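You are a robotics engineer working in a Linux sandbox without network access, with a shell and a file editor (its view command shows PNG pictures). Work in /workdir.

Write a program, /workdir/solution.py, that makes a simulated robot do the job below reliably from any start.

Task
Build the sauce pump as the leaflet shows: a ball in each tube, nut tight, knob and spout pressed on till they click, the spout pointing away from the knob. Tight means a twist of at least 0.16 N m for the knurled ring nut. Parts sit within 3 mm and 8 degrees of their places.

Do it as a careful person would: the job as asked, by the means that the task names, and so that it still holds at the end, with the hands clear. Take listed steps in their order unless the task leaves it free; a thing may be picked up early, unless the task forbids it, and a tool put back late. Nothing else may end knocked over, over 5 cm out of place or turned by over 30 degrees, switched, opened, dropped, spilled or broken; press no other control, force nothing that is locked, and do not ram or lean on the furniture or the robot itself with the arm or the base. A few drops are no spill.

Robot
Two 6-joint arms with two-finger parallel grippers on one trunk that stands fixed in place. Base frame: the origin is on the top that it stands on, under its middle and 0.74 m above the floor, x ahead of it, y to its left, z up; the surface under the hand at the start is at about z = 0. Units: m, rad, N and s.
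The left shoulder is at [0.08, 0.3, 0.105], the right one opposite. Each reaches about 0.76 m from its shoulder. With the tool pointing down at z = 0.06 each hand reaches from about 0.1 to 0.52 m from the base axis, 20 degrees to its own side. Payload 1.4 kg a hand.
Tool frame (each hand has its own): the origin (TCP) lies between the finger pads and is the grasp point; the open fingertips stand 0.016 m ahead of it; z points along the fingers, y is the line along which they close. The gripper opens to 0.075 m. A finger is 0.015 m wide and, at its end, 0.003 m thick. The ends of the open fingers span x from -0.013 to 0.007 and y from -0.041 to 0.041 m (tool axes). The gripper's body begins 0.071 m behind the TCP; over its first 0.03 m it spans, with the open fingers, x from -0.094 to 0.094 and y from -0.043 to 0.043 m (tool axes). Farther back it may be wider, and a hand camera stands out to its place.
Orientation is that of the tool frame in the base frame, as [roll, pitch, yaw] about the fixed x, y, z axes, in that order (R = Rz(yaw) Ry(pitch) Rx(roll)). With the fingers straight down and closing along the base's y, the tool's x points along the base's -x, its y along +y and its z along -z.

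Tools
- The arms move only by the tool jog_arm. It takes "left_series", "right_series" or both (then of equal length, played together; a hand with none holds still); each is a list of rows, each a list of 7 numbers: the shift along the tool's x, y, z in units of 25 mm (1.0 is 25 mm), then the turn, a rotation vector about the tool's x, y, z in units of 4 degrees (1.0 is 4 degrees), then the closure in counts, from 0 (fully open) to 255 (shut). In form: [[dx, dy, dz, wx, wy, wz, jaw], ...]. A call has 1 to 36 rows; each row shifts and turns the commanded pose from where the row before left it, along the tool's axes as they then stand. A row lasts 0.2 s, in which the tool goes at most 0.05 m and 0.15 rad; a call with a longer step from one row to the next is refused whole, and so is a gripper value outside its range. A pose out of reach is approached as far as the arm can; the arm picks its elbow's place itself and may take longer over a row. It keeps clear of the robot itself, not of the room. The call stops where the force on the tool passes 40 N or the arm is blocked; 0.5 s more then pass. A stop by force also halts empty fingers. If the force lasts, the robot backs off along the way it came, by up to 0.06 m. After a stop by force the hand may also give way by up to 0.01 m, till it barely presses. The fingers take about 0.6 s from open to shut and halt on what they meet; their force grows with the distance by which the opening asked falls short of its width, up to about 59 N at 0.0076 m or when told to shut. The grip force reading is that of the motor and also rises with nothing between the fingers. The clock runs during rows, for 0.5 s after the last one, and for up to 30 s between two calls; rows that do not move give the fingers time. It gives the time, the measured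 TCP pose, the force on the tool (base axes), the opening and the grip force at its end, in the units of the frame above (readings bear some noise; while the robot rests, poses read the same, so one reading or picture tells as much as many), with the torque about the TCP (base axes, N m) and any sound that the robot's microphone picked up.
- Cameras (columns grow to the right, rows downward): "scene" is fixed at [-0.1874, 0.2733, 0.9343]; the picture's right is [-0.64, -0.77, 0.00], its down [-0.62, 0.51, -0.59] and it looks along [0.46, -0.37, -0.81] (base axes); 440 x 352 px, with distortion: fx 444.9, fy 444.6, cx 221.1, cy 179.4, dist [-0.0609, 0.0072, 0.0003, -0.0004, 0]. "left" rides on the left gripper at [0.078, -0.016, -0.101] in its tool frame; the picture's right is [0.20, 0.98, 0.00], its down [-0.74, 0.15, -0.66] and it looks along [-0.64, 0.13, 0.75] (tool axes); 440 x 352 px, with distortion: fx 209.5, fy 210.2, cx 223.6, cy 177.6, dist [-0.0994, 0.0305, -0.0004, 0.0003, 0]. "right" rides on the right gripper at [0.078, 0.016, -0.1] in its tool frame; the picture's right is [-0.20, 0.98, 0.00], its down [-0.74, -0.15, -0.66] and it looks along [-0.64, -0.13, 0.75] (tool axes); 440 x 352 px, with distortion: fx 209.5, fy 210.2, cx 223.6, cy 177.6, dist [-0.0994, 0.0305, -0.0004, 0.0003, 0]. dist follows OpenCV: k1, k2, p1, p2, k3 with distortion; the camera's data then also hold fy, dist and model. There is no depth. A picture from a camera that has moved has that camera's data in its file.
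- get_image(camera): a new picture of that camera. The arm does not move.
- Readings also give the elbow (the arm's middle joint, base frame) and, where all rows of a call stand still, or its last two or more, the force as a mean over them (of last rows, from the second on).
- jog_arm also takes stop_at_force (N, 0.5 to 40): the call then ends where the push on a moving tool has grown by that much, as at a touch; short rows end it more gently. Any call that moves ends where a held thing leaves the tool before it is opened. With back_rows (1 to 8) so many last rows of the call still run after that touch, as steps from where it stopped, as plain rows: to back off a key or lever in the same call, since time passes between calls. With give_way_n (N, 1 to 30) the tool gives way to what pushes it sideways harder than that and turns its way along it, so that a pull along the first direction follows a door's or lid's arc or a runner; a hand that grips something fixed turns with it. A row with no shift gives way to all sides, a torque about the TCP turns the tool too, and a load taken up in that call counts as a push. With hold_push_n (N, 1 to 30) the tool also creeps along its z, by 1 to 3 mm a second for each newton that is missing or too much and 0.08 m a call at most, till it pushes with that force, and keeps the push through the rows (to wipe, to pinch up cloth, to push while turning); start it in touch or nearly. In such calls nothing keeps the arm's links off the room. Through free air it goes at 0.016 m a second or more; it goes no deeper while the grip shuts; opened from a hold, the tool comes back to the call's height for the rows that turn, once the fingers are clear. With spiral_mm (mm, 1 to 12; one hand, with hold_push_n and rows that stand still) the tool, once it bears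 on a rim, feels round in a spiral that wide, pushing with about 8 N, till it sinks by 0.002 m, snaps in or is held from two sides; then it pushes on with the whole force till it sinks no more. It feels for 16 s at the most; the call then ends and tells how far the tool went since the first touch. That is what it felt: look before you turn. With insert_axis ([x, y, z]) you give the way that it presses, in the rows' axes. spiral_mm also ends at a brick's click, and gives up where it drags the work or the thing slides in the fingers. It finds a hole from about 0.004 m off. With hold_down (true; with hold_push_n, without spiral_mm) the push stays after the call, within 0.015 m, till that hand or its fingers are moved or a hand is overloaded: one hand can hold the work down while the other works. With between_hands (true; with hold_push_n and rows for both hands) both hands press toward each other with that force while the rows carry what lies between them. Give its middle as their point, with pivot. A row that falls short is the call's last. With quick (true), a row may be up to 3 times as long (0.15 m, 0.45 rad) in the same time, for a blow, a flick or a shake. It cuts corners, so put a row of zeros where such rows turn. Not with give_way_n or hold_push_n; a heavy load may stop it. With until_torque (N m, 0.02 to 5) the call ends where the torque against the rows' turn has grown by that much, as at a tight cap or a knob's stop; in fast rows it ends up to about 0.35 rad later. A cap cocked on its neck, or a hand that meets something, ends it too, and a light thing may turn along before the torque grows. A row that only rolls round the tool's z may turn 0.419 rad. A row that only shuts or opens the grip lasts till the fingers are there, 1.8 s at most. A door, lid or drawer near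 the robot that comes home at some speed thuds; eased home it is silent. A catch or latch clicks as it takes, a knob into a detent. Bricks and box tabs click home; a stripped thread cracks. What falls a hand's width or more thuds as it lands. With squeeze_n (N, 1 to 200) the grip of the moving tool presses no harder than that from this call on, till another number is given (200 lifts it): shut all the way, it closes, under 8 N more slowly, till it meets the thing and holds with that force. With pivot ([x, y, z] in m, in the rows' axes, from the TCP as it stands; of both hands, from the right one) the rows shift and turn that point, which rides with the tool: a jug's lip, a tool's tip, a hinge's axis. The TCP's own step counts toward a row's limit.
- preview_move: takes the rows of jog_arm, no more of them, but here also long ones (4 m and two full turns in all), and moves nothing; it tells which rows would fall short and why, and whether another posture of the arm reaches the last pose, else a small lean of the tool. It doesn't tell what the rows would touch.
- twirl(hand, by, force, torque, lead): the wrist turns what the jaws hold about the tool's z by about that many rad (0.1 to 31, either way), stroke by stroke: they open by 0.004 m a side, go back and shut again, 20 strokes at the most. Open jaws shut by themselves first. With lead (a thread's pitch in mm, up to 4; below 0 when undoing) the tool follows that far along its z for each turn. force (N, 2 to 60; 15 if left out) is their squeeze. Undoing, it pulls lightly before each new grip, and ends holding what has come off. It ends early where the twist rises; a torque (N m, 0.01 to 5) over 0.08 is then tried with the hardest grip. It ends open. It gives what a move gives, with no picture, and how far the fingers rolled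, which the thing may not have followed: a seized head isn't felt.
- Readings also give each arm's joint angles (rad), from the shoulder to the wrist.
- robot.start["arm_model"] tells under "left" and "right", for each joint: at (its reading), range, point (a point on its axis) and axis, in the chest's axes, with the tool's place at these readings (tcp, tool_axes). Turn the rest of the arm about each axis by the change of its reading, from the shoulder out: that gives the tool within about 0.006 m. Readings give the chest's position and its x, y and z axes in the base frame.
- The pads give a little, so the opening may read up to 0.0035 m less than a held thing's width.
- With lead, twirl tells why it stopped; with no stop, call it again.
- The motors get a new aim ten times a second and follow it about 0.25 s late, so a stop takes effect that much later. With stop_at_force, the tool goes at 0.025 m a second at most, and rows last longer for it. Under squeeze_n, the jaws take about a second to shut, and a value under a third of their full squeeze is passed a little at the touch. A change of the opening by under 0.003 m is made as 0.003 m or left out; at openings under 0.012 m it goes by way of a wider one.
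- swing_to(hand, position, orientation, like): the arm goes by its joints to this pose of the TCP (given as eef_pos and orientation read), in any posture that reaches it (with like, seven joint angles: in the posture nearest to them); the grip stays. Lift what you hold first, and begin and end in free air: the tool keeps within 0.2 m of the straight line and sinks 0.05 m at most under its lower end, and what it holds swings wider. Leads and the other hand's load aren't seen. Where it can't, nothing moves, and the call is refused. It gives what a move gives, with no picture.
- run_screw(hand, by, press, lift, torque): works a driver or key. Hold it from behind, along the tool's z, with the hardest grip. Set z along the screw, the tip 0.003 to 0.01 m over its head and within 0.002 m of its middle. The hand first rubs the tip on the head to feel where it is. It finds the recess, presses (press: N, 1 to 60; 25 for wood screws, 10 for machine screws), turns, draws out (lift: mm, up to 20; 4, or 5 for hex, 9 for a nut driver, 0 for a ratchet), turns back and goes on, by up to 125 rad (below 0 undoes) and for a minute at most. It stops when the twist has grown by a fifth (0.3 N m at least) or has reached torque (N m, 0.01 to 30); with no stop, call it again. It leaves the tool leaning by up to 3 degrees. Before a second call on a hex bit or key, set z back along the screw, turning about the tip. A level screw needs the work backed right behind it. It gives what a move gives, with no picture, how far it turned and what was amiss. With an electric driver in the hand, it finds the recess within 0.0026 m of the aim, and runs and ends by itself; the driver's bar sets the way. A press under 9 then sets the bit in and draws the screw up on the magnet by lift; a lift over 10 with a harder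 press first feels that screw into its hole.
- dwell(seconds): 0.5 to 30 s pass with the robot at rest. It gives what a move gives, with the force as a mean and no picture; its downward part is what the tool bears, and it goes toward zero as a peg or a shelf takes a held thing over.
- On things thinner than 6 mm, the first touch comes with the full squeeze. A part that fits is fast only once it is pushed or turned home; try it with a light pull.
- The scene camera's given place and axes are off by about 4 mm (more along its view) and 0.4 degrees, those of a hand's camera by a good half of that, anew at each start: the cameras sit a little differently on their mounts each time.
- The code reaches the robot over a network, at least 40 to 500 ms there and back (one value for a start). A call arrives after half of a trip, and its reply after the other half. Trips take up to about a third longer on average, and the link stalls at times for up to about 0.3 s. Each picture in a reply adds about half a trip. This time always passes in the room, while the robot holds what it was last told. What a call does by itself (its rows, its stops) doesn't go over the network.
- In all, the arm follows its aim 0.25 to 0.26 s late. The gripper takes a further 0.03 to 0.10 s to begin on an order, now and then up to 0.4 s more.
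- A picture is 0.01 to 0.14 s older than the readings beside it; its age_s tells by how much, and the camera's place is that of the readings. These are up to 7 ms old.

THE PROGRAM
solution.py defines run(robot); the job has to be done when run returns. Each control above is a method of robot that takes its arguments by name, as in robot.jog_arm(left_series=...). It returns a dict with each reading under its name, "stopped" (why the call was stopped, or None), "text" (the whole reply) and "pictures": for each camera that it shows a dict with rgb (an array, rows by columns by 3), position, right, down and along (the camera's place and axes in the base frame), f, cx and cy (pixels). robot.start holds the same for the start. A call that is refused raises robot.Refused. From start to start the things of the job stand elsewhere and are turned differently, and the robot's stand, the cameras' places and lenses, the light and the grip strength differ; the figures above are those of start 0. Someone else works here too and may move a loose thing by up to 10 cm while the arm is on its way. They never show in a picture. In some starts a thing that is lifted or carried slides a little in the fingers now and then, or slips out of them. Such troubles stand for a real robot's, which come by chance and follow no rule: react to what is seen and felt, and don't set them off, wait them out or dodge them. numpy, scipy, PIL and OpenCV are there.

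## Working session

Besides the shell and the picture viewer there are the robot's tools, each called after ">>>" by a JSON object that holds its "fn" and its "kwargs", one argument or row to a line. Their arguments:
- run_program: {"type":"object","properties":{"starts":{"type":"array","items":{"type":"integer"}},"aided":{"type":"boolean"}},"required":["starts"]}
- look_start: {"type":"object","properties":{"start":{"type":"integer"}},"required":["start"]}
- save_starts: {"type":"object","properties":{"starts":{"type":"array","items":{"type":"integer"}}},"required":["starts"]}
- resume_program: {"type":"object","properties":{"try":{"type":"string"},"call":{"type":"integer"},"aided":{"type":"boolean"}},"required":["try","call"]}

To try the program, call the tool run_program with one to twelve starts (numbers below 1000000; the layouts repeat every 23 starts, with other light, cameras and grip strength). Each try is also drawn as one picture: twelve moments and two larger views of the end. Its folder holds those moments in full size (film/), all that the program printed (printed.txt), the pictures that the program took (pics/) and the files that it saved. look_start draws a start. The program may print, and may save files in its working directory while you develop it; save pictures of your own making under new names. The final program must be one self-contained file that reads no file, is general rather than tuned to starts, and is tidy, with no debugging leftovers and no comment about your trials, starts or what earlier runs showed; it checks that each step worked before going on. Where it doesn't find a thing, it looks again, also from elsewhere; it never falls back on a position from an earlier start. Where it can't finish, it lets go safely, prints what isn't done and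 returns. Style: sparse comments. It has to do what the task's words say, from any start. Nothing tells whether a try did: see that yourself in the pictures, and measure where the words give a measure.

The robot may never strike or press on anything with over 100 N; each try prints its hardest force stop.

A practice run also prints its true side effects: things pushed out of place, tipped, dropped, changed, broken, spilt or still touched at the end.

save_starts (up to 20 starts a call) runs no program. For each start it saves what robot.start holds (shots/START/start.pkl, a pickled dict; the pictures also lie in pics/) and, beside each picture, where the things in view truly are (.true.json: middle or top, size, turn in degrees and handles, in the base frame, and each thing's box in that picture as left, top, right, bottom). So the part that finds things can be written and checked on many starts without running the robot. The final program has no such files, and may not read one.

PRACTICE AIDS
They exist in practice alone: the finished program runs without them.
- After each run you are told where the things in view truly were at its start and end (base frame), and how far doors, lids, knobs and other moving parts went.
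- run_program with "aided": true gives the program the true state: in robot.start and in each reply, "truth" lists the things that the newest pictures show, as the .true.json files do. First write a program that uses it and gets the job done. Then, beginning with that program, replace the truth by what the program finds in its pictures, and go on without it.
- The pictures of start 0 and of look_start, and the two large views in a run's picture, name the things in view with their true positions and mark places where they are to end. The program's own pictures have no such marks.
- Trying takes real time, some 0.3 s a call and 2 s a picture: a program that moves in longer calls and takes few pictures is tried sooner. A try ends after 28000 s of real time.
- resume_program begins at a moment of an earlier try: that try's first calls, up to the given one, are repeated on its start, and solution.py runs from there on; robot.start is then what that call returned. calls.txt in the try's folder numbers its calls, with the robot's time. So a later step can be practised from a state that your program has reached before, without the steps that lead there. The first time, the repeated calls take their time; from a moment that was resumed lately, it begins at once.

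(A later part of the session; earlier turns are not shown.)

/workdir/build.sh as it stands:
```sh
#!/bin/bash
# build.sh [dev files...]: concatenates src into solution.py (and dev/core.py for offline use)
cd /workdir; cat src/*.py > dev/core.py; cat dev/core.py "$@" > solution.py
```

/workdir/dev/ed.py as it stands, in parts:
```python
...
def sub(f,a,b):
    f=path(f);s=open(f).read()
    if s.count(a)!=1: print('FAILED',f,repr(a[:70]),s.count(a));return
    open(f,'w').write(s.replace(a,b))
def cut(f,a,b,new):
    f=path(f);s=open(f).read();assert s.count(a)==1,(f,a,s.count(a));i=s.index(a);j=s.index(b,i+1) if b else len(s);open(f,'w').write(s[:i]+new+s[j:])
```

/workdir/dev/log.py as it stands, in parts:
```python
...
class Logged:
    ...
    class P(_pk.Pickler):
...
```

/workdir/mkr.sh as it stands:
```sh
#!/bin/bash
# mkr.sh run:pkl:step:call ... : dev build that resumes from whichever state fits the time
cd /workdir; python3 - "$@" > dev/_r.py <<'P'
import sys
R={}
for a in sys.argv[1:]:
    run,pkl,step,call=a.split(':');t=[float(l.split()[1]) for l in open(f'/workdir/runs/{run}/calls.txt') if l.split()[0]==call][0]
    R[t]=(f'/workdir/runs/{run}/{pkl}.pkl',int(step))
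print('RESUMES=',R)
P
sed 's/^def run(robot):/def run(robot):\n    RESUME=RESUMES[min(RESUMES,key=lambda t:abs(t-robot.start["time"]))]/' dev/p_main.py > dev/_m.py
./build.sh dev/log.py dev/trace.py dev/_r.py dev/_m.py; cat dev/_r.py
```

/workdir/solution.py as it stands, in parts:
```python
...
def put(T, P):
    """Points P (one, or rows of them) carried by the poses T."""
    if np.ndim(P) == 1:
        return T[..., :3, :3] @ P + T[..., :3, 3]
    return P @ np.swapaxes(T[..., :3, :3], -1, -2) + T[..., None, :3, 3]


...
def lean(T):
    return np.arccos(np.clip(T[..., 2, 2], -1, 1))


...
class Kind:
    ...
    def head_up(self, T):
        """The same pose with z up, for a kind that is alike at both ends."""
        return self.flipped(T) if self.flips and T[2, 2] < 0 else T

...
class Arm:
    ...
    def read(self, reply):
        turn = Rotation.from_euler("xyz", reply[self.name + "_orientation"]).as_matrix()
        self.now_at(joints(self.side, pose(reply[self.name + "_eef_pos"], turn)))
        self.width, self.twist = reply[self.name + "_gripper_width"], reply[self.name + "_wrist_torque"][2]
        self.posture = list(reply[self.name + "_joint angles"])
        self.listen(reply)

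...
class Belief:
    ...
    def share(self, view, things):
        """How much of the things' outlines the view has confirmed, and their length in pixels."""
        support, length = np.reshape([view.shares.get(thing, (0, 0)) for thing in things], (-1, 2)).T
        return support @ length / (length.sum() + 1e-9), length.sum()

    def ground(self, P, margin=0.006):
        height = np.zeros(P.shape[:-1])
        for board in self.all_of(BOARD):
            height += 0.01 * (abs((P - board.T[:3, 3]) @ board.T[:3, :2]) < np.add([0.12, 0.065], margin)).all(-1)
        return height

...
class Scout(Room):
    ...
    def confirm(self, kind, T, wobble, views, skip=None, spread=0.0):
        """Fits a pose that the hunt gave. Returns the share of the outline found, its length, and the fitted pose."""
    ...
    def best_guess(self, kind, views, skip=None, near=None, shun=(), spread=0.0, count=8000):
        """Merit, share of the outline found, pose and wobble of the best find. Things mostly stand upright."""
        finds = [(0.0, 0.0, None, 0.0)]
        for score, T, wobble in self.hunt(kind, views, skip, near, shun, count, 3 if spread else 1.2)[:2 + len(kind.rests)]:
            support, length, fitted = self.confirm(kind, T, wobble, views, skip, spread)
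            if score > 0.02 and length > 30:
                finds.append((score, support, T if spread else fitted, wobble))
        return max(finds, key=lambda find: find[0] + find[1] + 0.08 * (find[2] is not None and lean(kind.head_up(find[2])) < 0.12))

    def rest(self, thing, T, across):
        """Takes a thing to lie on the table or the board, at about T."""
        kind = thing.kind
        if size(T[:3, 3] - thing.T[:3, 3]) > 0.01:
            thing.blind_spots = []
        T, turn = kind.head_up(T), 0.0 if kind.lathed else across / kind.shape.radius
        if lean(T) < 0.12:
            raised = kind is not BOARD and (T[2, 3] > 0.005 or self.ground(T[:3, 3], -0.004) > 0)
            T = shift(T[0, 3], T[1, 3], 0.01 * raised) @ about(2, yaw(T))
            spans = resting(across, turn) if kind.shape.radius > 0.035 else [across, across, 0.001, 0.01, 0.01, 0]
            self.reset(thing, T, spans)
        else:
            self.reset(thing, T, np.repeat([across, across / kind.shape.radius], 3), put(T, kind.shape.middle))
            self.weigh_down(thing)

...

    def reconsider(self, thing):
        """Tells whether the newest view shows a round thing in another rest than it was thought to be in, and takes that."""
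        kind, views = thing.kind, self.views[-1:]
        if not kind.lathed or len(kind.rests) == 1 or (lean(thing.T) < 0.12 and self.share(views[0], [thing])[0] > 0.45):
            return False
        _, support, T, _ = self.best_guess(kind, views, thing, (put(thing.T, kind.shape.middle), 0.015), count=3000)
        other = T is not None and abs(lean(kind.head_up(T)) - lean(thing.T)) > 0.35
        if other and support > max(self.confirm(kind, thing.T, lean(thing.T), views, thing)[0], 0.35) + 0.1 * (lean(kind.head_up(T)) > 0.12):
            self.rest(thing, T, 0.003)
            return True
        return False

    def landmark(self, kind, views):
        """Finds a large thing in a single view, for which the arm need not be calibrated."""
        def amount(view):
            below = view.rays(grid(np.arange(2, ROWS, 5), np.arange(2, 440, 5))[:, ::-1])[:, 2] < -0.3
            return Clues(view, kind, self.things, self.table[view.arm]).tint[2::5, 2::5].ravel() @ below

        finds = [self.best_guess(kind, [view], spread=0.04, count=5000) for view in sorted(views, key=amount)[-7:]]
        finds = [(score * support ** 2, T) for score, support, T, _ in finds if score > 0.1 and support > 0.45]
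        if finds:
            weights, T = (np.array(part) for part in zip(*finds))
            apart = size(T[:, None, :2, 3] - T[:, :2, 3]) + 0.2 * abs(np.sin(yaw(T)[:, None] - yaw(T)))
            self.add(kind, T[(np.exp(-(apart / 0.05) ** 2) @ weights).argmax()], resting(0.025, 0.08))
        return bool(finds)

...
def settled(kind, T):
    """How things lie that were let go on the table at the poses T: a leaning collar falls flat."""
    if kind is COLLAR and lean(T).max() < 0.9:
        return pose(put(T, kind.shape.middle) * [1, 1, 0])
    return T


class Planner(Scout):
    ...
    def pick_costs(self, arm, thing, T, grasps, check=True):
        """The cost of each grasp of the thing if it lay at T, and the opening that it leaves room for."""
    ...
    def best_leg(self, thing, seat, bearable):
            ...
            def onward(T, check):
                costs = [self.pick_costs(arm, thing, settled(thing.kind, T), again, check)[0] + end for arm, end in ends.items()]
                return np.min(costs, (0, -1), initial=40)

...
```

```bash
cd /workdir && sed -n 330,560p src/85_hands.py; cat dev/trace.py dev/p_main.py
```

```text
        x, _, z = put(inv(body.T), P)
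        Q = put(body.T, np.array([BIG_TUBE if x < 0 else SMALL_TUBE, 0, z]))
        A = lever(P - thing.T[:3, 3]) @ self.slopes(thing) - lever(Q - body.T[:3, 3]) @ self.slopes(body)
        self.update(A[:2], np.eye(2) / play ** 2, (Q - P)[:2] / play ** 2)

    def watch(self, place):
        """Stops the work if a thing is missing that may now be in the way at this place."""
        for thing in self.things:
            if thing.missed_in and size((thing.T[:3, 3] - place)[:2]) < 0.25:
                raise Trouble(f"the {thing.kind.name} has moved")

    def go_to(self, arm, T):
        self.park(self.other(arm))
        self.intent = arm, arm.solve(T)
        self.travel(arm, self.intent[1])

    def come_over(self, arm, thing, T, opening):
        arm.jaw, planned = 255 * (1 - opening / OPEN), thing.T
        self.go_to(arm, T)
        if not self.sight(arm, thing) and thing not in self.built:
            thing.miss(self.views[-1])
        self.watch(planned[:3, 3])
        if size(gap(planned, thing.T)[:3]) > 0.008:
            raise Trouble(f"the {thing.kind.name} is not quite where it was")

    def pick(self, arm, thing, G, hold, opening):
        self.come_over(arm, thing, thing.T @ G @ shift(z=-HOVER), opening)
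        if self.reconsider(thing):
            raise Trouble(f"the {thing.kind.name} lies another way")
        if self.obstacles(arm)(arm.solve(thing.T @ G)[None], opening, tips=0.008)[0] < -0.002:
            raise Trouble(f"there is no room to grip the {thing.kind.name}")
        self.touch_up(arm, thing, lambda: thing.T @ G @ shift(z=-0.022), 0.002)
        self.touch_up(arm, thing, lambda: thing.T @ G, 0.0013)
        posts = np.vstack([put(t.T, t.kind.points) for t in self.built]) - thing.T[:3, 3]
        self.grip(arm, thing, G, hold)
        for board in self.all_of(BOARD):
            self.loosen([board], np.multiply(resting(0.001, 0.006), size(board.T[:3, 3] - thing.lay[:3, 3]) < 0.17))
        arm.trail = []
        arm.drive(arm.line(over(arm.frames(arm.goal)[3], posts[size(posts[:, :2]) < 0.015, 2].max(initial=0.02) + 0.01), 0.008))
        arm.trail = []
        self.check_hold(arm)

    def touch_up(self, arm, thing, goal, tolerance):
        """Goes to a pose near the thing, till a look from there agrees."""
        for _ in range(3):
            arm.reach(goal(), tolerance)
            if thing.hand is None:
                self.look(arm, thing)
                thing.missed_in = None
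            else:
                self.check_hold(arm)
            self.watch(arm.tool()[:3, 3])
            if size(gap(arm.tool(), goal())[:3]) < 1.4 * tolerance:
                break

    def grip(self, arm, thing, G, hold):
        tool = arm.tool()
        arm.set_jaw(0, thing.kind.squeeze)
        if abs(arm.width - hold.width + 0.0015) > 0.004:
            self.release(arm, hold.width + 0.02)
            thing.missed_in = self.views[-1]
            raise Trouble(f"the fingers missed the {thing.kind.name}")
        meant = inv(G) @ hold.frame
        T = nudge(meant, gap(meant, inv(tool) @ thing.T @ hold.frame) * [1, 0, 1, 0, 1, 0]) @ inv(hold.frame)
        thing.lay, thing.hand, thing.hold, thing.contact, arm.held = thing.T, arm, hold, meant[:3, 3], thing
        droop = 0.01 + 0.3 * thing.kind.mass * (thing not in self.built)
        spans = [0.0012, 0.0003, 0.0012] + [0 if thing.kind is BALL else turn for turn in (droop, droop + 0.02, droop)]
        self.reset(thing, T, spans, thing.contact)

    def has_hold(self, arm):
        return arm.width > max(arm.held.hold.width - 0.007, 0.0006)

    def check_hold(self, arm):
        if not self.has_hold(arm):
            raise Trouble(f"the {arm.held.kind.name} has slipped out")
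        self.sight(arm, arm.held)

    def release(self, arm, opening):
        thing = arm.held
        if thing is not None:
            T, thing.hand, arm.held = thing.where(), None, None
            self.reset(thing, T, np.repeat([0.002, 0.03 * (thing.kind is not BALL)], 3))
            arm.bias = arm.bias / 2
        arm.set_jaw(opening)

    def withdraw(self, arm, far=HOVER):
        """Backs the open hand off along its fingers, as far as the arm can."""
        start = arm.frames(arm.goal)[3]
        path = arm.solve(start @ shift(z=-np.arange(0.01, far + 0.005, 0.01)))
        path = path[np.cumprod(leeway(path) > 0) > 0]
        if len(path):
            arm.drive(path)
        arm.trail = []

    def aligned(self, arm, seat, index, height):
        """The tool's pose that has the held thing so high over its seat."""
        thing, T = arm.held, seat.poses()[index]
        if seat.guide is not None:
            top = put(seat.guide.T, 2 * seat.guide.kind.shape.middle)
            T = shift(*(top - T[:3, 3])[:2] * np.clip(height / seat.entry, 0, 1)) @ T
        return shift(*seat.aside, height) @ T @ inv(thing.T)

    def check_seat(self, arm, seat, index):
        """Looks at the held thing and at what it goes into. Tells whether the view shows that it is there."""
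        self.check_hold(arm)
        planned = seat.poses()[index]
        if seat.base is not None and self.follow_pump() and size(gap(planned, seat.poses()[index])[:3]) > 0.012:
            raise Trouble("the crock is not quite where it was")
        self.watch(planned[:3, 3])
        return seat.base is None or self.share(self.views[-1], self.pump())[0] > 0.22

    def lower(self, arm, seat, index):
        """Brings the held thing over its seat, feels it into the fit and lets it down."""
        seat.aside, crock = np.zeros(2), self.built[0]
        for last in (False, True):
            self.go_to(arm, self.aligned(arm, seat, index, seat.clear + 0.012))
            if self.check_seat(arm, seat, index) or last:
                break
            self.look_over(crock, crock.T)
            self.follow_pump()
            self.watch(crock.T[:3, 3])
        if seat.clear > seat.entry + 0.01:
            self.touch_up(arm, arm.held, lambda: self.aligned(arm, seat, index, seat.clear + 0.006), 0.002)
        for hop in HOPS:
            seat.aside = about(2, yaw(arm.tool()))[:2, :2] @ hop
            self.touch_up(arm, arm.held, lambda: self.aligned(arm, seat, index, seat.entry + 0.005), seat.tolerance)
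            if self.sink(arm, seat, index, max(seat.entry - 0.007, 0), 0.003) and self.sink(arm, seat, index, 0, 0.006):
                return
            arm.drive(arm.line(self.aligned(arm, seat, index, seat.entry + 0.008), 0.005), shake=1.0)
            self.unsettle()
            self.check_seat(arm, seat, index)
        raise Trouble(f"the {arm.held.kind.name} does not go in")

    def height(self, arm, seat, index):
        return arm.held.where()[2, 3] - seat.poses()[index][2, 3]

    def sink(self, arm, seat, index, to, slack):
        """Lets the held thing down to a height over its seat, and wiggles it where it catches."""
        for wiggle in WIGGLES + [None]:
            left = self.height(arm, seat, index)
            while left > to + 0.001:
                heights = np.linspace(left, max(to, left - 0.016), 7)[1:]
                arm.drive(arm.solve(np.array([self.aligned(arm, seat, index, h) for h in heights])), shake=1.5)
                left = self.height(arm, seat, index)
                if heights[-1] == to or left > heights[-1] + 0.007:
                    break
            if left < to + slack or (not seat.entry and left < 0.006):
                return True
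            if wiggle and seat.entry:
                self.wiggle(arm, self.aligned(arm, seat, index, left - 0.001), *wiggle)
        return False

    def wiggle(self, arm, T, radius, tilt, twist, push):
        """Circles, rocks and twists the held thing about its foot under a light push, till it drops."""
        foot, height = shift(*put(T @ arm.held.T, 0.006 * UP)), arm.held.where()[2, 3]
        a, swell = np.linspace(0, 3 * np.pi, 18), np.sin(np.linspace(0.3, np.pi, 18)) ** 0.5
        ring, small = swell * [np.cos(a), np.sin(a)], min((0.06 / arm.held.kind.shape.radius) ** 2, 1)
        x = np.c_[radius * ring.T, 0 * a, small * tilt * ring.T, small * twist * swell * np.sin(a * 4 / 3)]
        path = arm.solve(nudge(foot, x) @ inv(foot) @ T)
        for part in np.array_split(path[leeway(path) > -0.03], 2):
            if len(part) and arm.held.where()[2, 3] > height - 0.007:
                arm.drive(part, arm.effort(part, -push * UP, arm.held.T[:3, 3]), shake=1.5)

    def bring(self, thing, seat):
        """Takes a thing to its seat, by way of the table if it needs another grip, and keeps hold of it there."""
        for legs in range(8):
            arm, G, hold, opening, to, index = self.plan(thing, seat, 6 + legs if thing.hand is None else 20)
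            if thing.hand is None:
                self.pick(arm, thing, G, hold, opening)
                continue
            self.lower(arm, to, index)
            if to is seat:
                return arm, index
            self.leave(arm)
            self.watch(thing.T[:3, 3])
        raise Trouble(f"the {thing.kind.name} does not come into a good grip")

    def put_down(self, arm):
        thing = arm.held
        grasp = Grasps(inv(thing.T)[None], [thing.hold], 0)
        for fall, rest in itertools.product((0, 0.004, 0.008, 0.015), self.rests_for(thing)[::-1]):
            spare = self.spare_places(thing, over(rest, fall))
            cost, index, _ = self.best_place(arm, thing, spare, grasp, np.zeros(1), 0.015)
            if np.isfinite(cost):
                self.lower(arm, spare, index)
                return self.leave(arm)
        raise Trouble(f"there is no room for the {thing.kind.name}")

    def leave(self, arm):
        """Lets go of a thing that has been set on the table, by stages, so that it cannot roll off."""
        thing = arm.held
        self.release(arm, thing.hold.width + 0.004)
        self.robot.dwell(seconds=1.5)
        arm.set_jaw(thing.hold.width + 0.02)
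        self.withdraw(arm)
        self.rest(thing, settled(thing.kind, over(thing.T, -put(thing.T, thing.kind.corners)[:, 2].min())), 0.003)
        if not self.sight(arm, thing):
            thing.miss(self.views[-1])

    def swivel(self, arm, angle):
        """Turns the held thing about its upright axis."""
        axis, turns = shift(*arm.held.where()[:3, 3]), np.linspace(0, angle, int(abs(angle) / 0.07) + 2)[1:]
        path = arm.solve(axis @ about(2, turns) @ inv(axis) @ arm.frames(arm.goal)[3])
        if (leeway(path) < -0.02).any():
            raise Trouble(f"the {arm.name} arm does not reach")
        arm.drive(path, shake=1.0)

    def stroke(self, arm, path, twist):
        """Turns along the path, pressing lightly, till the twist is high. Tells whether it was, and how far it got."""
        lead, done, width = arm.effort(path, -5 * UP, np.zeros(3)), 0, arm.width
        while done < len(path) - 1 and twist <= TIGHT and arm.width > width - 0.002:
            part = slice(done + 1, done + (2 if twist > 0.2 else 4))
            arm.drive(path[part], lead[part])
            done, twist = done + len(path[part]), arm.twist
        arm.drive(arm.q)
        return twist > TIGHT, done

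    def clicked(self):
        return any(sound in arm.heard for arm in self.arms for sound in ("snap", "click"))

    def press(self, arm):
        """Pushes the held thing straight down, ever harder, till it clicks."""
        start, point, force = arm.frames(arm.goal)[3], arm.held.T[:3, 3], 0
        while force < 38 and not self.clicked():
            force += 3
            path = arm.solve(over(start, np.full(4, put(arm.tool(), point)[2] - put(start, point)[2])))
            arm.drive(path, arm.effort(path, -force * UP, point), shake=1.0)
        path = np.linspace(arm.goal, arm.solve(over(start, -0.002)), 6)
        arm.drive(path, arm.effort(path, np.outer(np.linspace(-force, 0, 6), UP), point))



_out=None;_R=None;_depth=[0]
def say(*a):
    global _out
    if _out is None: _out=open('dev.txt','w')
    print(f'{_R.n:4d} {_R.t:6.1f} {_time.process_time():5.1f}',' '*_depth[0],*a,file=_out,flush=True)
def _nm(o):
    if isinstance(o,Thing): return o.kind.name
    if isinstance(o,(Kind,Arm)): return o.name
    if isinstance(o,(float,np.floating)): return f'{o:.3f}'
    if isinstance(o,(int,bool,np.bool_,np.integer,str)) or o is None: return str(o)
    if isinstance(o,tuple): return '('+' '.join(map(_nm,o))+')'
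    if isinstance(o,np.ndarray) and o.shape==(4,4): return f'T{(o[:3,3]*1000).round(1)}l{np.degrees(lean(o)):.0f}y{np.degrees(yaw(o)):.0f}'
    if isinstance(o,Seat): return 'seat' if o.base else 'spare'
    return '.'
def _wrap(cls,name,after=None,enter=False):
    f=getattr(cls,name)
    def g(s,*a,**k):
        if enter: say('>',name,*map(_nm,a))
        _depth[0]+=1
        try: r=f(s,*a,**k)
        except Trouble as e:
            _depth[0]-=1
            if not getattr(e,'told',0): say('!!',name,e);e.told=1
            raise
        _depth[0]-=1
        if not enter or r is not None: say(name,*map(_nm,a),'=',_nm(r),*(after(s,r,*a) if after else ()))
        return r
    setattr(cls,name,g)
_sup={};_fit=fit
def fit(items,S):
    r=_fit(items,S)
    for it,x,s,l in zip(items,r[0],r[3],r[4]): _sup[it[1]]=(s,l,size(x[:3])*1000,r[5])
    return r
_obs=Belief.observe
def _observe(s,view,things,sure=0):
    _sup.clear();r=_obs(s,view,things,sure)
    if not sure: view.note=getattr(view,'note','')+' '+' '.join(f"{t.kind.name[:4]}{'+' if ok else '-'}{_sup[t.kind.shape][0]*100:.0f}"+(f'/{_sup[t.kind.shape][2]:.1f}mm' if len(things)==1 else '') for t,ok in r.items())
    if not hasattr(view,'n'): view.n=_R.n
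    _pk.dump((view.n,view.T,[(t.kind.name,t.where()) for t in s.things],view.free.shape),_shots);_shots.flush()
    return r
Belief.observe=_observe
_wrap(Scout,"look",lambda s,r,*a:[getattr(s.views[-1],'note',''),f'P{s.share(s.views[-1],s.pump())[0]*100:.0f}',*(['held',_nm(a[0].held.T)] if a[0].held else [])])
_wrap(Scout,'best_guess');_wrap(Belief,'calibrate',lambda s,r,V:[round(sum(v.found for v in V)),sum(v.found>0 for v in V),len(V)]);_wrap(Planner,'plan',lambda s,r,*a:[_nm(r[1])])
_wrap(Arm,'reach',lambda s,r,T,*a:['miss',(gap(s.tool(),T)[:3]*1000).round(1),'bias',(s.bias*1000).round()])
_wrap(Arm,'set_jaw',lambda s,r,*a:['w',round(s.width*1000,1)])
_wrap(Hands,'height');_wrap(Scout,'presence');_wrap(Scout,'reconsider');_wrap(Hands,'stroke');_wrap(Hands,'wiggle');_wrap(Job,'tube_holds');_wrap(Planner,'round_grip',lambda s,r,*a:[_nm(r[2][0]),len(r[2]),r[1].cost] if r[0] else []);_wrap(Hands,'swivel');_wrap(Job,'peer',enter=True);_wrap(Scout,'look_over',enter=True)
for _n in ('inspect','swing','draw_near'): _wrap(Job,_n,enter=True)
for _n in ('locate','pick','lower','sink','release','press'):
    if hasattr(Hands,_n): _wrap(Hands,_n,enter=True)
_rf=Belief.refit
def _refit(s,view,things,*a,**k):
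    b=s.share(view,things)[0];T=things[0].T;r=_rf(s,view,things,*a,**k)
    if r: say('REFIT',things[0].kind.name,f'{b:.2f}>{s.share(view,things)[0]:.2f}',(gap(T,things[0].T)*[1000,1000,1000,57,57,57]).round(1))
    _pk.dump((view.n if hasattr(view,'n') else _R.n,view.T,[(t.kind.name,t.where()) for t in s.things],view.free.shape),_shots)
    return r
Belief.refit=_refit
_read=Arm.read
def _rd(s,reply):
    _read(s,reply)
    if _R and (reply.get('stopped') or any(w in reply['text'].lower() for w in ('sound','click','thud','hear','crack'))): say('TEXT',reply.get('stopped'),[l for l in reply['text'].splitlines() if l.startswith('heard')])
Arm.read=_rd
def start_dev(robot,resume=None):
    global _R,_shots
    _R=Logged(robot);_shots=open('shots.pkl','wb')
    return Job(_R) if resume is None else undump(resume,_R)
def truth_line():
    return ' | '.join(f"{KINDS[o['name']].name} {o['centre'][:2]} {o['foot_top_z']} y{o['yaw']:.0f} t{o['tilt']}" for o in getattr(_R,'last',[]) if o['name'] in KINDS and o['foot_top_z'][1]>.012 and KINDS[o['name']] not in(LEAFLET,BOARD) and any(size(np.subtract(o['centre'],p['centre'])[:2])<.08 for p in _R.last if p['name']=='sauce crock'))

class Over(BaseException): pass
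def run(robot):
    job=start_dev(robot,RESUME[0] if RESUME else None);rec=Job.recover
    def guard(f):
        def g(*a):
            if _R.t>3600: raise Over
            try: return f(*a)
            except Exception as e:
                say('TROUBLE',e if isinstance(e,Trouble) else ''.join(_tb.format_exc().splitlines(True)[-9:]));dump(job,f'trouble{_R.n}.pkl');notes.append(f'{k}:{str(e)[4:44]}');raise
        return g
    Job.recover=guard(rec);notes=[]
    try:
        for k,(name,step) in enumerate(job.steps()):
            if RESUME and k<RESUME[1]: continue
            dump(job,f'state{k}.pkl');say('==== STEP',k,name)
            if job.attempt(guard(step),8): print('failed',name);break
            say('truth',truth_line())
            if k==0: say('things',[t.kind.name+_nm(t.T) for t in job.things])
    except Over: print('over',name)
    print('cpu',round(_time.process_time()),'calls',_R.n,notes[:8])
```

```bash
cd /workdir && cat dev/ed.py; cat src/60_belief.py; awk 'length>130{print FILENAME": "FNR": "length}' src/*.py
```

```text
import glob
def path(f): return glob.glob(f'/workdir/src/{f}_*.py')[0] if f.isdigit() else '/workdir/'+f
def sub(f,a,b):
    f=path(f);s=open(f).read()
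    if s.count(a)!=1: print('FAILED',f,repr(a[:70]),s.count(a));return
    open(f,'w').write(s.replace(a,b))
def cut(f,a,b,new):
    f=path(f);s=open(f).read();assert s.count(a)==1,(f,a,s.count(a));i=s.index(a);j=s.index(b,i+1) if b else len(s);open(f,'w').write(s[:i]+new+s[j:])
# ---------------------------------------------------------------- what is known

def doubt(T, spans, point=None):
    """The covariance of a nudge of T, from spans along and about the axes through a point."""
    G = np.eye(6) if point is None else lever(T[:3, 3] - point)
    return G @ np.diag(np.square(spans)) @ G.T


def resting(across, turn=0.0):
    return [across, across, 0.0002, 0.002, 0.002, turn]


class Belief:
    """A Kalman filter over the errors of both arms and the poses of all things."""

    def __init__(self, robot):
        self.robot, self.things, self.built = robot, [], []
        self.arms = [Arm(robot, "left"), Arm(robot, "right")]
        self.slots = {arm: np.arange(len(DOUBT)) + k * len(DOUBT) for k, arm in enumerate(self.arms)}
        self.P = np.diag(np.tile(DOUBT, 2) ** 2)
        for arm in self.arms:
            self.update(self.arm_slopes(arm)[0][:3], np.eye(3) / 0.005 ** 2, np.zeros(3))
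        self.unlearned = self.P.copy()

    def other(self, arm):
        return self.arms[arm is self.arms[0]]

    def all_of(self, kind):
        return [t for t in self.things if t.kind is kind]

    def add(self, kind, T, spans):
        thing = Thing(kind, T)
        self.slots[thing] = np.arange(6) + len(self.P)
        self.P = np.pad(self.P, (0, 6))
        self.things.append(thing)
        self.reset(thing, T, spans)
        return thing

    def reset(self, thing, T, spans, point=None):
        i = self.slots[thing]
        thing.T, self.P[i], self.P[:, i] = T, 0, 0
        self.P[np.ix_(i, i)] = doubt(T, spans, point)

    def loosen(self, things, spans, point=None):
        """Allows for the things having moved as one."""
        point = things[0].T[:3, 3] if point is None else point
        i = np.concatenate([self.slots[t] for t in things])
        G = np.vstack([lever(t.T[:3, 3] - point) for t in things])
        self.P[np.ix_(i, i)] += G @ np.diag(np.square(spans)) @ G.T

    def snapshot(self):
        return self.P.copy(), [arm.errors.copy() for arm in self.arms], [thing.T for thing in self.things]

    def restore(self, snapshot):
        self.P, errors, poses = snapshot
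        for arm, each in zip(self.arms, errors):
            arm.errors = each
        for thing, T in zip(self.things, poses):
            thing.T = T

    def age(self, arm):
        """The errors that go with an arm's posture fade as it moves."""
        for name, far in (("drift", size(arm.travelled) / 0.8), ("slack", arm.travelled / 0.006)):
            i, keep = self.slots[arm][SLOT[name]], np.exp(-far) * np.ones(6)
            arm.errors[SLOT[name]] *= keep
            self.P[i] *= keep[:, None]
            self.P[:, i] *= keep
            self.P[i, i] += (1 - keep ** 2) * DOUBT[SLOT[name]] ** 2
        arm.travelled = np.zeros(6)

    def arm_slopes(self, arm):
        """How the state nudges an arm's tool and its camera."""
        errors = arm.errors + np.vstack([np.zeros(len(DOUBT)), np.eye(len(DOUBT)) * 1e-5])
        tool = arm.tool(errors)
        slopes = np.zeros((2, 6, len(self.P)))
        for A, T in zip(slopes, (tool, tool @ arm.eye(errors))):
            A[:, self.slots[arm]] = gap(T[0], T[1:]).T / 1e-5
        return slopes

    def slopes(self, thing):
        A = np.zeros((6, len(self.P)))
        if thing.hand is None:
            A[:, self.slots[thing]] = np.eye(6)
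            return A
        R = thing.hand.tool()[:3, :3]
        A[:, self.slots[thing]] = np.kron(np.eye(2), R)
        return A + lever(R @ thing.T[:3, 3]) @ self.arm_slopes(thing.hand)[0]

    def update(self, A, H, g):
        cross = self.P @ A.T
        gain = cross @ np.linalg.inv(np.eye(len(A)) + H @ A @ cross)
        self.P -= gain @ H @ cross.T
        self.P = (self.P + self.P.T) / 2
        x = gain @ g
        for arm in self.arms:
            arm.errors += x[self.slots[arm]]
        for thing in self.things:
            step, axis = x[self.slots[thing]], thing.T[:3, 2] * thing.kind.lathed
            thing.T = nudge(thing.T, np.r_[step[:3], step[3:] - axis * (axis @ step[3:])])

    def photograph(self, arm):
        reply = self.robot.get_image(camera=arm.name)
        picture = reply["pictures"][arm.name]
        arm.listen(reply)
        arm.now_at(joints(arm.side, seen_pose(picture) @ inv(arm.mount)))
        for each in self.arms:
            self.age(each)
        return View(picture, arm, self.other(arm).solids())

    def unlearn(self):
        self.P = np.pad(self.unlearned, (0, len(self.P) - len(self.unlearned)))
        for arm in self.arms:
            arm.errors = np.zeros(len(DOUBT))
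            if arm.usable:
                self.sight_fingers(arm.first_view)

    def sight_fingers(self, view):
        """Finds from the fingers' outlines how the camera sits on its mount."""
        arm, camera = view.arm, view.T
        pair = Shape([put(shift(y=T[1, 3] * 1000), rings) for rings, (_, T) in zip(FINGER_RINGS, view.fingers)])
        pair.sharp[:] = False
        view.T, view.free, others, view.others = arm.eye(), np.ones_like(view.free), view.others, []
        view.free[ROWS - 16:] = False
        A = np.zeros((6, len(self.P)))
        A[:, self.slots[arm][SLOT["mount"]]] = -lever(-view.T[:3, 3])
        _, H, g, support, _, _ = fit([(view, pair, np.eye(4), [])], A @ self.P @ A.T)
        if support[0] > 0.3:
            self.update(A, H[0], g[0])
        view.T, view.others = camera, others
        view.mask_fingers()

    def observe(self, view, things, sure=0):
        """Measures things in the arm's present view. Tells which are there and which are plainly not.

        If they are sure to be there, it takes the best of that many fits.
        """
        arm, solids = view.arm, {t: (t.kind.shape, t.where()) for t in self.things}
        view.T, view.found = arm.tool() @ arm.eye(), 0.0
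        things = [t for t in things if view.sees(view.project(put(t.where(), t.kind.hull))).mean() > 0.1
                  and (t.kind is not SPRING or t.hand is None or arm.parked)  # what shows through the coils misleads
                  and size(t.where()[:3, 3] - view.T[:3, 3]) < 0.25 + 12 * t.kind.shape.radius]
        if not things:
            return {}
        camera = self.arm_slopes(arm)[1]
        A = np.array([self.slopes(t) - lever(t.where()[:3, 3] - view.T[:3, 3]) @ camera for t in things])
        items = [(view, *solids[t], [solids[other] for other in solids if other is not t]) for t in things]
        fits = [fit(items, np.vstack(A) @ self.P @ np.vstack(A).T) for _ in range(max(sure, 1))]
        _, H, g, support, length, blur = max(fits, key=lambda each: (each[3] - 0.15) @ each[4])
        good = (support > [t.kind.least for t in things]) & (length > 20)
        if blur > 5 and not sure and (support * length)[good].sum() < 0.35 * length.sum() + 7 * blur:
            good[:] = False
        if good.any():
            self.update(np.vstack(A[good]), block_diag(*H[good]), g[good].ravel())
            view.T, view.found = arm.tool() @ arm.eye(), (support ** 2 * length)[good].sum()
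        verdicts = {}
        for thing, ok, share, shown in zip(things, good, support, length):
            view.shares[thing] = share, shown
            middle, radius = put(thing.where(), thing.kind.shape.middle), thing.kind.shape.radius
            far = size(middle - view.T[:3, 3])
            plain = shown > min(850 * radius / far, 300) and far < 0.28 + 2 * radius
            if thing.kind is BALL:
                plain = plain and view.glint(view.project(middle), view.f[0] * radius / far) < 0.3
            if ok or (plain and share < 0.5 * thing.kind.least):
                verdicts[thing] = bool(ok)
        return verdicts

    def share(self, view, things):
        """How much of the things' outlines the view has confirmed, and their length in pixels."""
        support, length = np.reshape([view.shares.get(thing, (0, 0)) for thing in things], (-1, 2)).T
        return support @ length / (length.sum() + 1e-9), length.sum()

    def ground(self, P, margin=0.006):
        height = np.zeros(P.shape[:-1])
        for board in self.all_of(BOARD):
            height += 0.01 * (abs((P - board.T[:3, 3]) @ board.T[:3, :2]) < np.add([0.12, 0.065], margin)).all(-1)
        return height

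    def weigh_down(self, thing, play=0.0012):
        """Makes use of a thing that lies aslant beside the board having to touch the table."""
        P = put(thing.T, thing.kind.corners)
        low = P[P[:, 2].argmin()]
        if thing.hand is None and lean(thing.T) > 0.12 and abs(low[2]) < 0.015 and not self.ground(np.array([low, P.mean(0)])).any():
            self.update((lever(low - thing.T[:3, 3]) @ self.slopes(thing))[2:3], np.eye(1) / play ** 2, -low[2:] / play ** 2)

    def refit(self, view, things, spans, point=None, margin=0.08, farthest=0.03):
        """Fits things anew as if they had moved as one, and keeps the outcome if it is clearly better."""
        before, kept, first, share = self.snapshot(), (dict(view.shares), view.T), things[0].T, self.share(view, things)[0]
        point = first[:3, 3] if point is None else point
        self.loosen(things, spans, point)
        self.weigh_down(things[0])
        found = any(self.observe(view, things, 1 if share > 0.5 else 3).values())
        moved = size(put(things[0].T @ inv(first), point) - point)
        if found and moved < farthest and self.share(view, things)[0] > max(share + 0.08, things[0].kind.least + margin):
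            return True
        self.restore(before)
        view.shares, view.T = kept
        return False

    def review(self, views):
        """Measures all things in earlier views."""
        for view in views:
            arm = view.arm
            now = arm.q, arm.way
            arm.now_at(view.q)
            arm.way = view.way
            self.age(arm)
            self.observe(view, self.things)
            arm.now_at(now[0])
            arm.way = now[1]

    def calibrate(self, views):
        """Fits the arms and the standing things anew to the views, in several orders, and keeps the best outcome."""
        outcomes, poses = [], [t.T for t in self.things]
        shown = np.array([sum(v.sees(v.project(put(t.T, t.kind.hull))).mean() for t in self.things) for v in views])
        for attempt in range(4):
            self.unlearn()
            for thing, T in zip(self.things, poses):
                self.reset(thing, T, resting(0.02, 0.07 * (not thing.kind.lathed)))
            order = [views[i] for i in np.argsort(-shown * RANDOM.uniform(1 - 0.3 * attempt, 1, len(views)))]
            self.review(order)
            self.review([view for view in order if not view.found] + order[:4])
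            outcomes.append((sum(view.found for view in views), self.snapshot()))
        self.restore(max(outcomes, key=lambda outcome: outcome[0])[1])
        self.review(views)


src/60_belief.py: 182: 133
src/80_find.py: 209: 131
src/80_find.py: 345: 141
```

```bash
cd /workdir && cat src/30_parts.py; cat dev/lg.sh
```

```text
# ---------------------------------------------------------------- the parts

BIG_TUBE, SMALL_TUBE, TUBE_TOP = -0.0309, 0.0343, 0.130
CROCK_TOP, CROCK_FLOOR, LID_HOLES = 0.110, 0.008, (-0.030, 0.035)
SPOUT_TIP = np.array([0.073, 0, 0.047])
PEGS = np.array([(-90, 35, 9.3, 27), (-25, 35, 10.5, 27), (-95, -40, 6, 16), (-45, -40, 6, 16), (15, -40, 5, 17),
                 (80, -40, 5, 17)])


def crock_skins():
    profile = ((2, 0), (0, 2), (0, 108.2), (0.7, 109.4), (2, 110), (3.9, 110), (5.2, 109.4), (5.9, 108.2), (5.9, 6))
    return [np.array([rounded(75 - i, 50 - i, 15 - i, z) for i, z in profile])]


def body_skins():
    big, small = BIG_TUBE * 1000, SMALL_TUBE * 1000
    a, b = np.linspace(1.525, 2 * np.pi - 1.525, 18), np.linspace(-1.525, 1.525, 14)
    foot = np.c_[np.r_[big + 20 * np.cos(a), small + 17 * np.cos(b)], np.r_[20 * np.sin(a), 17 * np.sin(b)]]
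    return [capped([np.c_[foot, np.full(32, z)] for z in (0, 15)]),
            lathe([(18, 15), (18, 130), (14.8, 130), (14.8, 15)], big),
            lathe([(10.9, 15), (10.9, 130), (7.8, 130), (7.8, 15)], small)]


def lid_skins():
    return [block((-76, -51, 0), (76, 51, 2)), block((-40, 48.6, 2), (40, 51, 17)),
            block((-40, -51, 2), (40, -48.6, 17)),
            lathe([(20, 2), (19, 2), (19, 0)], -30), lathe([(13.2, 2), (12.2, 2), (12.2, 0)], 35)]


def spout_skins():
    path = bent([(0, 36.6), (0, 61.2), (57.5, 69.2), (69.9, 50.8)], (13.2, 9.5))
    tip = path[-1] + unit(path[-1] - path[-2]) * 9.8
    return [lathe([(11.2, 8), (12.4, 0), (15, 0), (15, 29.8), (5.4, 36.6), (5.4, 36.7)]), pipe(path, 5.4),
            capped(pipe(np.array([path[-1], tip]), 6))]


def leaflet_skins():
    return [put(shift(0, -96, 4.7) @ about(0, np.radians(60)), block((-210, 0, -3), (210, 301.4, 0)))]


def board_skins():
    pegs = [lathe([(r, 10), (r, z), (0, z)], x, y, 16) for x, y, r, z in PEGS]
    return [block((-125, -70, 0), (125, 70, 10))] + pegs


class Kind:
    """What is known of a sort of part. Its origin is at its foot and its z points up when it stands.

    rests: the ways it may lie, as (axis, degrees about it, spread in rad). turning: the holds to turn or press it by.
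    least: the share of its outline that a picture has to confirm.
    """

    def __init__(self, name, skins, colour, rests, holds=(), turning=(), mass=0.01, squeeze=0, lathed=False, flips=False,
                 least=0.3, layer="fine"):
        self.name, self.colour, self.holds, self.turning = name, colour, holds, turning
        self.mass, self.squeeze, self.lathed, self.flips, self.least = mass, squeeze, lathed, flips, least
        self.shape = Shape(skins, layer)
        self.rests = np.array([about(axis, np.radians(angle)) for axis, angle, _ in rests])
        self.wobble = np.array([rest[2] for rest in rests])
        step = float(np.clip(self.shape.radius / 20, 0.002, 0.01))
        strewn = self.shape.surface(int(4 * self.shape.areas.sum() / step ** 2))[0]
        self.points = np.vstack([thinned(self.shape.P, 0.002), thinned(strewn, step)])
        self.hull = thinned(self.points, max(0.008, self.shape.radius / 8))
        self.corners = self.points[np.unique((self.points @ DIRECTIONS.T).argmax(0))]

    def flipped(self, T):
        return T @ about(0, np.pi) @ shift(z=-2 * self.shape.middle[2])

    def head_up(self, T):
        """The same pose with z up, for a kind that is alike at both ends."""
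        return self.flipped(T) if self.flips and T[2, 2] < 0 else T

    @functools.cache
    def aspect(self, direction):
        """Samples as seen from a direction: edges, points a little along them, the surface and a halo round it."""
        shape = self.shape
        eye = shape.middle + DIRECTIONS[direction] * (0.3 + shape.radius)
        i, face = RANDOM.permutation(shape.edges(eye)), shape.surface(300)[0]
        halo = shape.P[np.resize(i, 400)]
        halo = halo + unit(np.cross(halo - eye, RANDOM.normal(size=(400, 3)))) * (0.004 + 0.06 * shape.radius)
        beside = [~shape.hides(eye, 2 * (halo + k * (shape.P[np.resize(i, 400)] - halo)) - eye) for k in (0, 0.7)]
        groups = (shape.P[i], shape.P[i] + shape.tangent[i] * 0.001, face[~shape.hides(eye, face)], halo[np.all(beside, 0)])
        return np.float32([np.resize(group, (48, 3)) for group in groups])


class Hold:
    """A place to grip: the fingers close across the z of its frame, or only along its y if it is flat.

    They may reach `below` under its origin; `deepest` is how far up the pads it may come, and `aside` how far off
    the tool's axis. A weak hold only does for moving a thing about on the table.
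    """

    def __init__(self, frame, width, below, deepest=0.0, cost=0.0, flat=False, weak=False, aside=2.0):
        self.frame, self.cost, self.flat, self.weak = pose(frame[:3, 3] / 1000, frame[:3, :3]), cost, flat, weak
        self.width, self.below, self.deepest, self.aside = np.array([width, below, deepest, aside]) / 1000


STANDING, LYING, LEANING, HEAD_DOWN = (0, 0, 0), (0, 90, 0.1), (0, 40, 0.15), (0, 180, 0)
CROCK = Kind("crock", crock_skins(), "tan", [STANDING])
BOARD = Kind("board", board_skins(), "tan", [STANDING], least=0.45)
LEAFLET = Kind("leaflet", leaflet_skins(), "white", [STANDING], least=0.7)
BODY = Kind("body", body_skins(), "steel", [STANDING, LYING, (0, -90, 0.1)], mass=0.38, squeeze=200,
            holds=[Hold(shift(x, 0, z), width, 30, cost=(x > 0) / 2 + (z < 118))
                   for x, width in ((-30.9, 36), (34.3, 21.8)) for z in (118, 70)])
LID = Kind("lid", lid_skins(), "steel", [STANDING], mass=0.14, squeeze=200,
           holds=[Hold(shift(x, y, 11), 2.4, 7.5, cost=abs(x) / 50, flat=True) for x in (-15, 0, 15) for y in (-49.8, 49.8)])
SPOUT = Kind("spout", spout_skins(), "steel", [(0, 105, 0.15), (0, -105, 0.15), (1, 42, 0.1)], mass=0.06, squeeze=200,
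             holds=[Hold(shift(z=17), 30, 17, 2), Hold(shift(z=46), 10.8, 99, 4, 2, weak=True),
                    *(Hold(shift(x, 0, 61.2 + 0.14 * x) @ about(1, 1.43), 10.8, 99, 4, x / 13, weak=True) for x in (20, 40))],
             turning=[Hold(shift(9, 0, 56), 10.8, 16, flat=True),
                      Hold(shift(17, 0, 63.6) @ about(1, -0.14), 10.8, 16, 5, 1.5, flat=True)], least=0.25)
SPRING = Kind("spring", [lathe([(0, 0), (12.5, 0), (12.5, 50), (0, 50)])], "steel", [STANDING, LYING], lathed=True,
              flips=True, squeeze=25, least=0.25, layer="filled", holds=[Hold(shift(z=40), 26, 12, 2)])
BALL = Kind("ball", [lathe([(0, 0)] + [(5.6 * np.sin(t), 7 - 5.6 * np.cos(t)) for t in np.linspace(0.6, np.pi, 11)], n=24)],
            "mirror", [STANDING], lathed=True, squeeze=20, least=0.25, layer="matte",
            holds=[Hold(shift(z=6.4), 12.8, 6.4), Hold(shift(z=6.4), 12.8, 6.4, cost=3, aside=-2.6)])
PLUNGER = Kind("plunger", [lathe([(0, 0), (14.1, 0), (14.1, 15.5), (6, 15.5), (6, 113.5), (4.5, 115), (0, 115)])],
               "steel", [STANDING, LYING], lathed=True, mass=0.08, squeeze=200,
               holds=[Hold(shift(z=102), 12, 30), Hold(shift(z=85), 12, 10, cost=0.5)])
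NUT = Kind("nut", [lathe([(0, 0), (23.9, 0), (23.9, 22.2), (22.1, 24), (6.4, 24), (6.4, 14)])], "steel", [STANDING],
           lathed=True, mass=0.1, squeeze=40, holds=[Hold(shift(z=13), 47.8, 12)], turning=[Hold(shift(z=25), 47.8, 24)])
COLLAR = Kind("collar", [lathe([(7.1, 6.5), (7.1, 0), (12.8, 0), (12.8, 13), (7.1, 13), (7.1, 6.5)])], "white",
              [STANDING, LEANING, LYING], lathed=True, flips=True, squeeze=20,
              holds=[Hold(shift(z=7.5), 25.6, 6.5), *(Hold(shift(z=7.5), 25.6, 10, cost=1.5, aside=x) for x in (2, -2.6))])
KNOB = Kind("knob", [lathe([(0, 0), (11.2, 0), (11.2, 15), (20.2, 17), (20.2, 25), (15.6, 32), (0, 32)])], "red",
            [STANDING, (0, 60, 0.2), LYING, HEAD_DOWN], lathed=True, squeeze=200, holds=[Hold(shift(z=21), 40.4, 18, 2)],
            turning=[Hold(shift(z=21), 40.4, 18)])


class Thing:
    """A part in the room. While a hand holds it, T is its pose in the tool frame."""

    def __init__(self, kind, T):
        self.kind, self.T, self.hand = kind, T, None
        self.missed_in = None  # the first view that showed its place empty
        self.blind_spots = []  # where a camera has wrongly missed it

    def where(self):
        return self.T if self.hand is None else self.hand.tool() @ self.T

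    def miss(self, view):
        if not any(size(view.T[:3, 3] - eye) < 0.06 for eye in self.blind_spots):
            self.missed_in = self.missed_in or view


#!/bin/bash
# lg.sh run [from-pattern] [width]
awk -v p="${2:-STEP 1}" '$0~p{f=1} f' /workdir/runs/$1/dev.txt | sed -E 's/ +/ /g; s/ = None//; s/\[ /[/g; s/ \]/]/g' | cut -d' ' -f2,5- | cut -c1-${3:-150}
```

```bash
cd /workdir && cat > /tmp/e1.py <<'P'
from ed import *
cut('80','    def reconsider(self, thing):','    def landmark(', '''    def reconsider(self, thing):
        """Tells whether the newest view shows a round thing in another rest than was thought, and takes that rest."""
        kind, views = thing.kind, self.views[-1:]
        if not kind.lathed or len(kind.rests) == 1 or thing in self.built:
            return False
        if lean(thing.T) < 0.12 and self.share(views[0], [thing])[0] > 0.45:
            return False
        _, support, T, _ = self.best_guess(kind, views, thing, (put(thing.T, kind.shape.middle), 0.015), count=3000)
        if T is None or abs(lean(kind.head_up(T)) - lean(thing.T)) < 0.35:
            return False
        if support < max(self.confirm(kind, thing.T, lean(thing.T), views, thing)[0], 0.35) + 0.1 * (not kind.stands(T)):
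            return False
        self.rest(thing, T, 0.003)
        return True

''')
sub('80','''        return max(finds, key=lambda find: find[0] + find[1] + 0.08 * (find[2] is not None and lean(kind.head_up(find[2])) < 0.12))''',
'''        return max(finds, key=lambda find: find[0] + find[1] + 0.08 * (find[2] is not None and kind.stands(find[2])))''')
sub('80','''        if lean(T) < 0.12:
            raised''','''        if kind.stands(T):
            raised''')
sub('30','''    @functools.cache
    def aspect''','''    def stands(self, T):
        return lean(self.head_up(T)) < 0.12

    @functools.cache
    def aspect''')
sub('60','''        if thing.hand is None and lean(thing.T) > 0.12 and abs(low[2]) < 0.015 and not self.ground(np.array([low, P.mean(0)])).any():
''','''        aslant = thing.hand is None and lean(thing.T) > 0.12
        if aslant and abs(low[2]) < 0.015 and not self.ground(np.array([low, P.mean(0)])).any():
''')
sub('85','''                costs = [self.pick_costs(arm, thing, settled(thing.kind, T), again, check)[0] + end for arm, end in ends.items()]
''','''                T = settled(thing.kind, T)
                costs = [self.pick_costs(arm, thing, T, again, check)[0] + end for arm, end in ends.items()]
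''')
P
dev/py /tmp/e1.py; awk 'length>126{print FILENAME": "FNR": "length}' src/*.py; ./mkr.sh 041_start324:state11:11:656 041_start324:trouble804:11:804 041_start315:state10:10:524; python3 -c "import ast;ast.parse(open('/workdir/solution.py').read())"
```

```text
src/40_arm.py: 160: 128
src/40_arm.py: 198: 129
src/70_room.py: 77: 129
src/80_find.py: 62: 127
src/80_find.py: 136: 130
src/85_hands.py: 106: 128
src/85_hands.py: 369: 128
src/90_job.py: 363: 127
RESUMES= {1469.0: ('/workdir/runs/041_start324/state11.pkl', 11), 1778.2: ('/workdir/runs/041_start324/trouble804.pkl', 11), 1261.7: ('/workdir/runs/041_start315/state10.pkl', 10)}
```

>>> {"fn": "resume_program", "kwargs": {
  "try": "041_start324",
  "call": 656,
  "aided": true
}}

```text
start 324: the program ran to its end; ended at 1736 s after 126 calls; force stops 0; side effects: none; picture: runs/045_start324/film.png
truly, at the start (base frame, m): sauce crock middle [0.491, 0.14, 0.055], turned -137.0 degrees; pump body middle [0.688, 0.406, 0.065], turned -103.0 degrees; valve ball middle [0.346, 0.283, 0.007], turned 72.0 degrees; pump spring middle [0.158, 0.259, 0.025], turned -152.0 degrees; plunger middle [0.639, 0.244, 0.058], turned 164.0 degrees; pump lid middle [0.824, 0.197, 0.009], turned 120.0 degrees; portion collar middle [0.325, -0.044, 0.007], turned -8.0 degrees; portion collar middle [0.375, 0.214, 0.007], turned 76.0 degrees; knurled ring nut middle [0.486, 0.305, 0.012], turned -125.0 degrees; pump knob middle [0.368, 0.011, 0.016], turned -135.0 degrees; pump spout middle [0.245, 0.311, 0.013], turned -150.0 degrees; parts board middle [0.217, 0.067, 0.014], turned -158.0 degrees; leaflet middle [0.543, -0.142, 0.133], turned -165.0 degrees
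truly, at the end (base frame, m): sauce crock middle [0.491, 0.14, 0.055], turned -137.0 degrees; plunger middle [0.467, 0.12, 0.148], turned 138.0 degrees; pump lid middle [0.489, 0.139, 0.119], turned 42.0 degrees; portion collar middle [0.467, 0.121, 0.166], turned -108.0 degrees; portion collar middle [0.467, 0.12, 0.153], turned 96.0 degrees; knurled ring nut middle [0.467, 0.12, 0.134], turned -148.0 degrees; pump knob middle [0.467, 0.12, 0.209], turned -119.0 degrees; pump spout middle [0.539, 0.185, 0.158], turned 42.0 degrees; leaflet middle [0.543, -0.142, 0.133], turned -165.0 degrees; parts board middle [0.217, 0.067, 0.014], turned -158.0 degrees
cpu 13 calls 126 ['11:knob has moved']
```

>>> {"fn": "resume_program", "kwargs": {
  "try": "041_start324",
  "call": 804,
  "aided": true
}}

```text
start 324: the program ran to its end; ended at 2464 s after 333 calls; force stops 0; side effects: none; picture: runs/046_start324/film.png
truly, at the start (base frame, m): sauce crock middle [0.491, 0.14, 0.055], turned -137.0 degrees; pump body middle [0.688, 0.406, 0.065], turned -103.0 degrees; valve ball middle [0.346, 0.283, 0.007], turned 72.0 degrees; pump spring middle [0.158, 0.259, 0.025], turned -152.0 degrees; plunger middle [0.639, 0.244, 0.058], turned 164.0 degrees; pump lid middle [0.824, 0.197, 0.009], turned 120.0 degrees; portion collar middle [0.325, -0.044, 0.007], turned -8.0 degrees; portion collar middle [0.375, 0.214, 0.007], turned 76.0 degrees; knurled ring nut middle [0.486, 0.305, 0.012], turned -125.0 degrees; pump knob middle [0.368, 0.011, 0.016], turned -135.0 degrees; pump spout middle [0.245, 0.311, 0.013], turned -150.0 degrees; parts board middle [0.217, 0.067, 0.014], turned -158.0 degrees; leaflet middle [0.543, -0.142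, 0.133], turned -165.0 degrees
truly, at the end (base frame, m): sauce crock middle [0.491, 0.14, 0.055], turned -137.0 degrees; pump body middle [0.49, 0.14, 0.073], turned 40.0 degrees; plunger middle [0.467, 0.119, 0.148], turned 138.0 degrees; pump lid middle [0.49, 0.139, 0.119], turned 42.0 degrees; portion collar middle [0.467, 0.119, 0.166], turned -116.0 degrees; portion collar middle [0.467, 0.12, 0.153], turned 92.0 degrees; knurled ring nut middle [0.467, 0.12, 0.134], turned -149.0 degrees; pump knob middle [0.856, 0.389, 0.021], turned 180.0 degrees; pump spout middle [0.245, 0.311, 0.013], turned -150.0 degrees; leaflet middle [0.544, -0.144, 0.133], turned -165.0 degrees
failed knob clicked on
cpu 95 calls 333 ['11:knob does not come into a good grip', '11:knob does not come into a good grip', '11:knob has moved', '11:and can take the knob to its place', '11:and can take the knob to its place', '11:and can take the knob to its place', '11:and can take the knob to its place', '11:and can take the knob to its place']
```

>>> {"fn": "resume_program", "kwargs": {
  "try": "041_start315",
  "call": 524,
  "aided": true
}}

```text
start 315: the program ran to its end; ended at 1801 s after 209 calls; force stops 0; side effects: none; picture: runs/047_start315/film.png
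truly, at the start (base frame, m): sauce crock middle [0.18, -0.136, 0.055], turned -93.0 degrees; pump body middle [0.261, 0.0, 0.065], turned -68.0 degrees; valve ball middle [0.395, -0.156, 0.007], turned -17.0 degrees; valve ball middle [0.396, -0.392, 0.017], turned -165.0 degrees; pump spring middle [0.227, -0.397, 0.025], turned 118.0 degrees; plunger middle [0.357, 0.025, 0.058], turned -86.0 degrees; pump lid middle [0.383, 0.189, 0.009], turned 32.0 degrees; portion collar middle [0.365, -0.608, 0.012], turned -59.0 degrees; portion collar middle [0.538, -0.354, 0.007], turned 106.0 degrees; knurled ring nut middle [0.21, 0.127, 0.012], turned 69.0 degrees; pump knob middle [0.314, -0.207, 0.016], turned 76.0 degrees; pump spout middle [0.478, -0.457, 0.015], turned -88.0 degrees; parts board middle [0.411, -0.464, 0.014], turned -71.0 degrees; leaflet middle [0.637, -0.093, 0.133], turned -75.0 degrees
truly, at the end (base frame, m): sauce crock middle [0.18, -0.136, 0.055], turned -93.0 degrees; pump body middle [0.181, -0.135, 0.073], turned 86.0 degrees; plunger middle [0.178, -0.167, 0.148], turned -67.0 degrees; pump lid middle [0.18, -0.138, 0.119], turned 85.0 degrees; portion collar middle [0.178, -0.167, 0.166], turned 115.0 degrees; portion collar middle [0.178, -0.167, 0.153], turned -150.0 degrees; knurled ring nut middle [0.179, -0.166, 0.134], turned 42.0 degrees; pump knob middle [0.178, -0.167, 0.209], turned 100.0 degrees; pump spout middle [0.186, -0.07, 0.158], turned 85.0 degrees; parts board middle [0.411, -0.464, 0.014], turned -71.0 degrees
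cpu 60 calls 209 []
```

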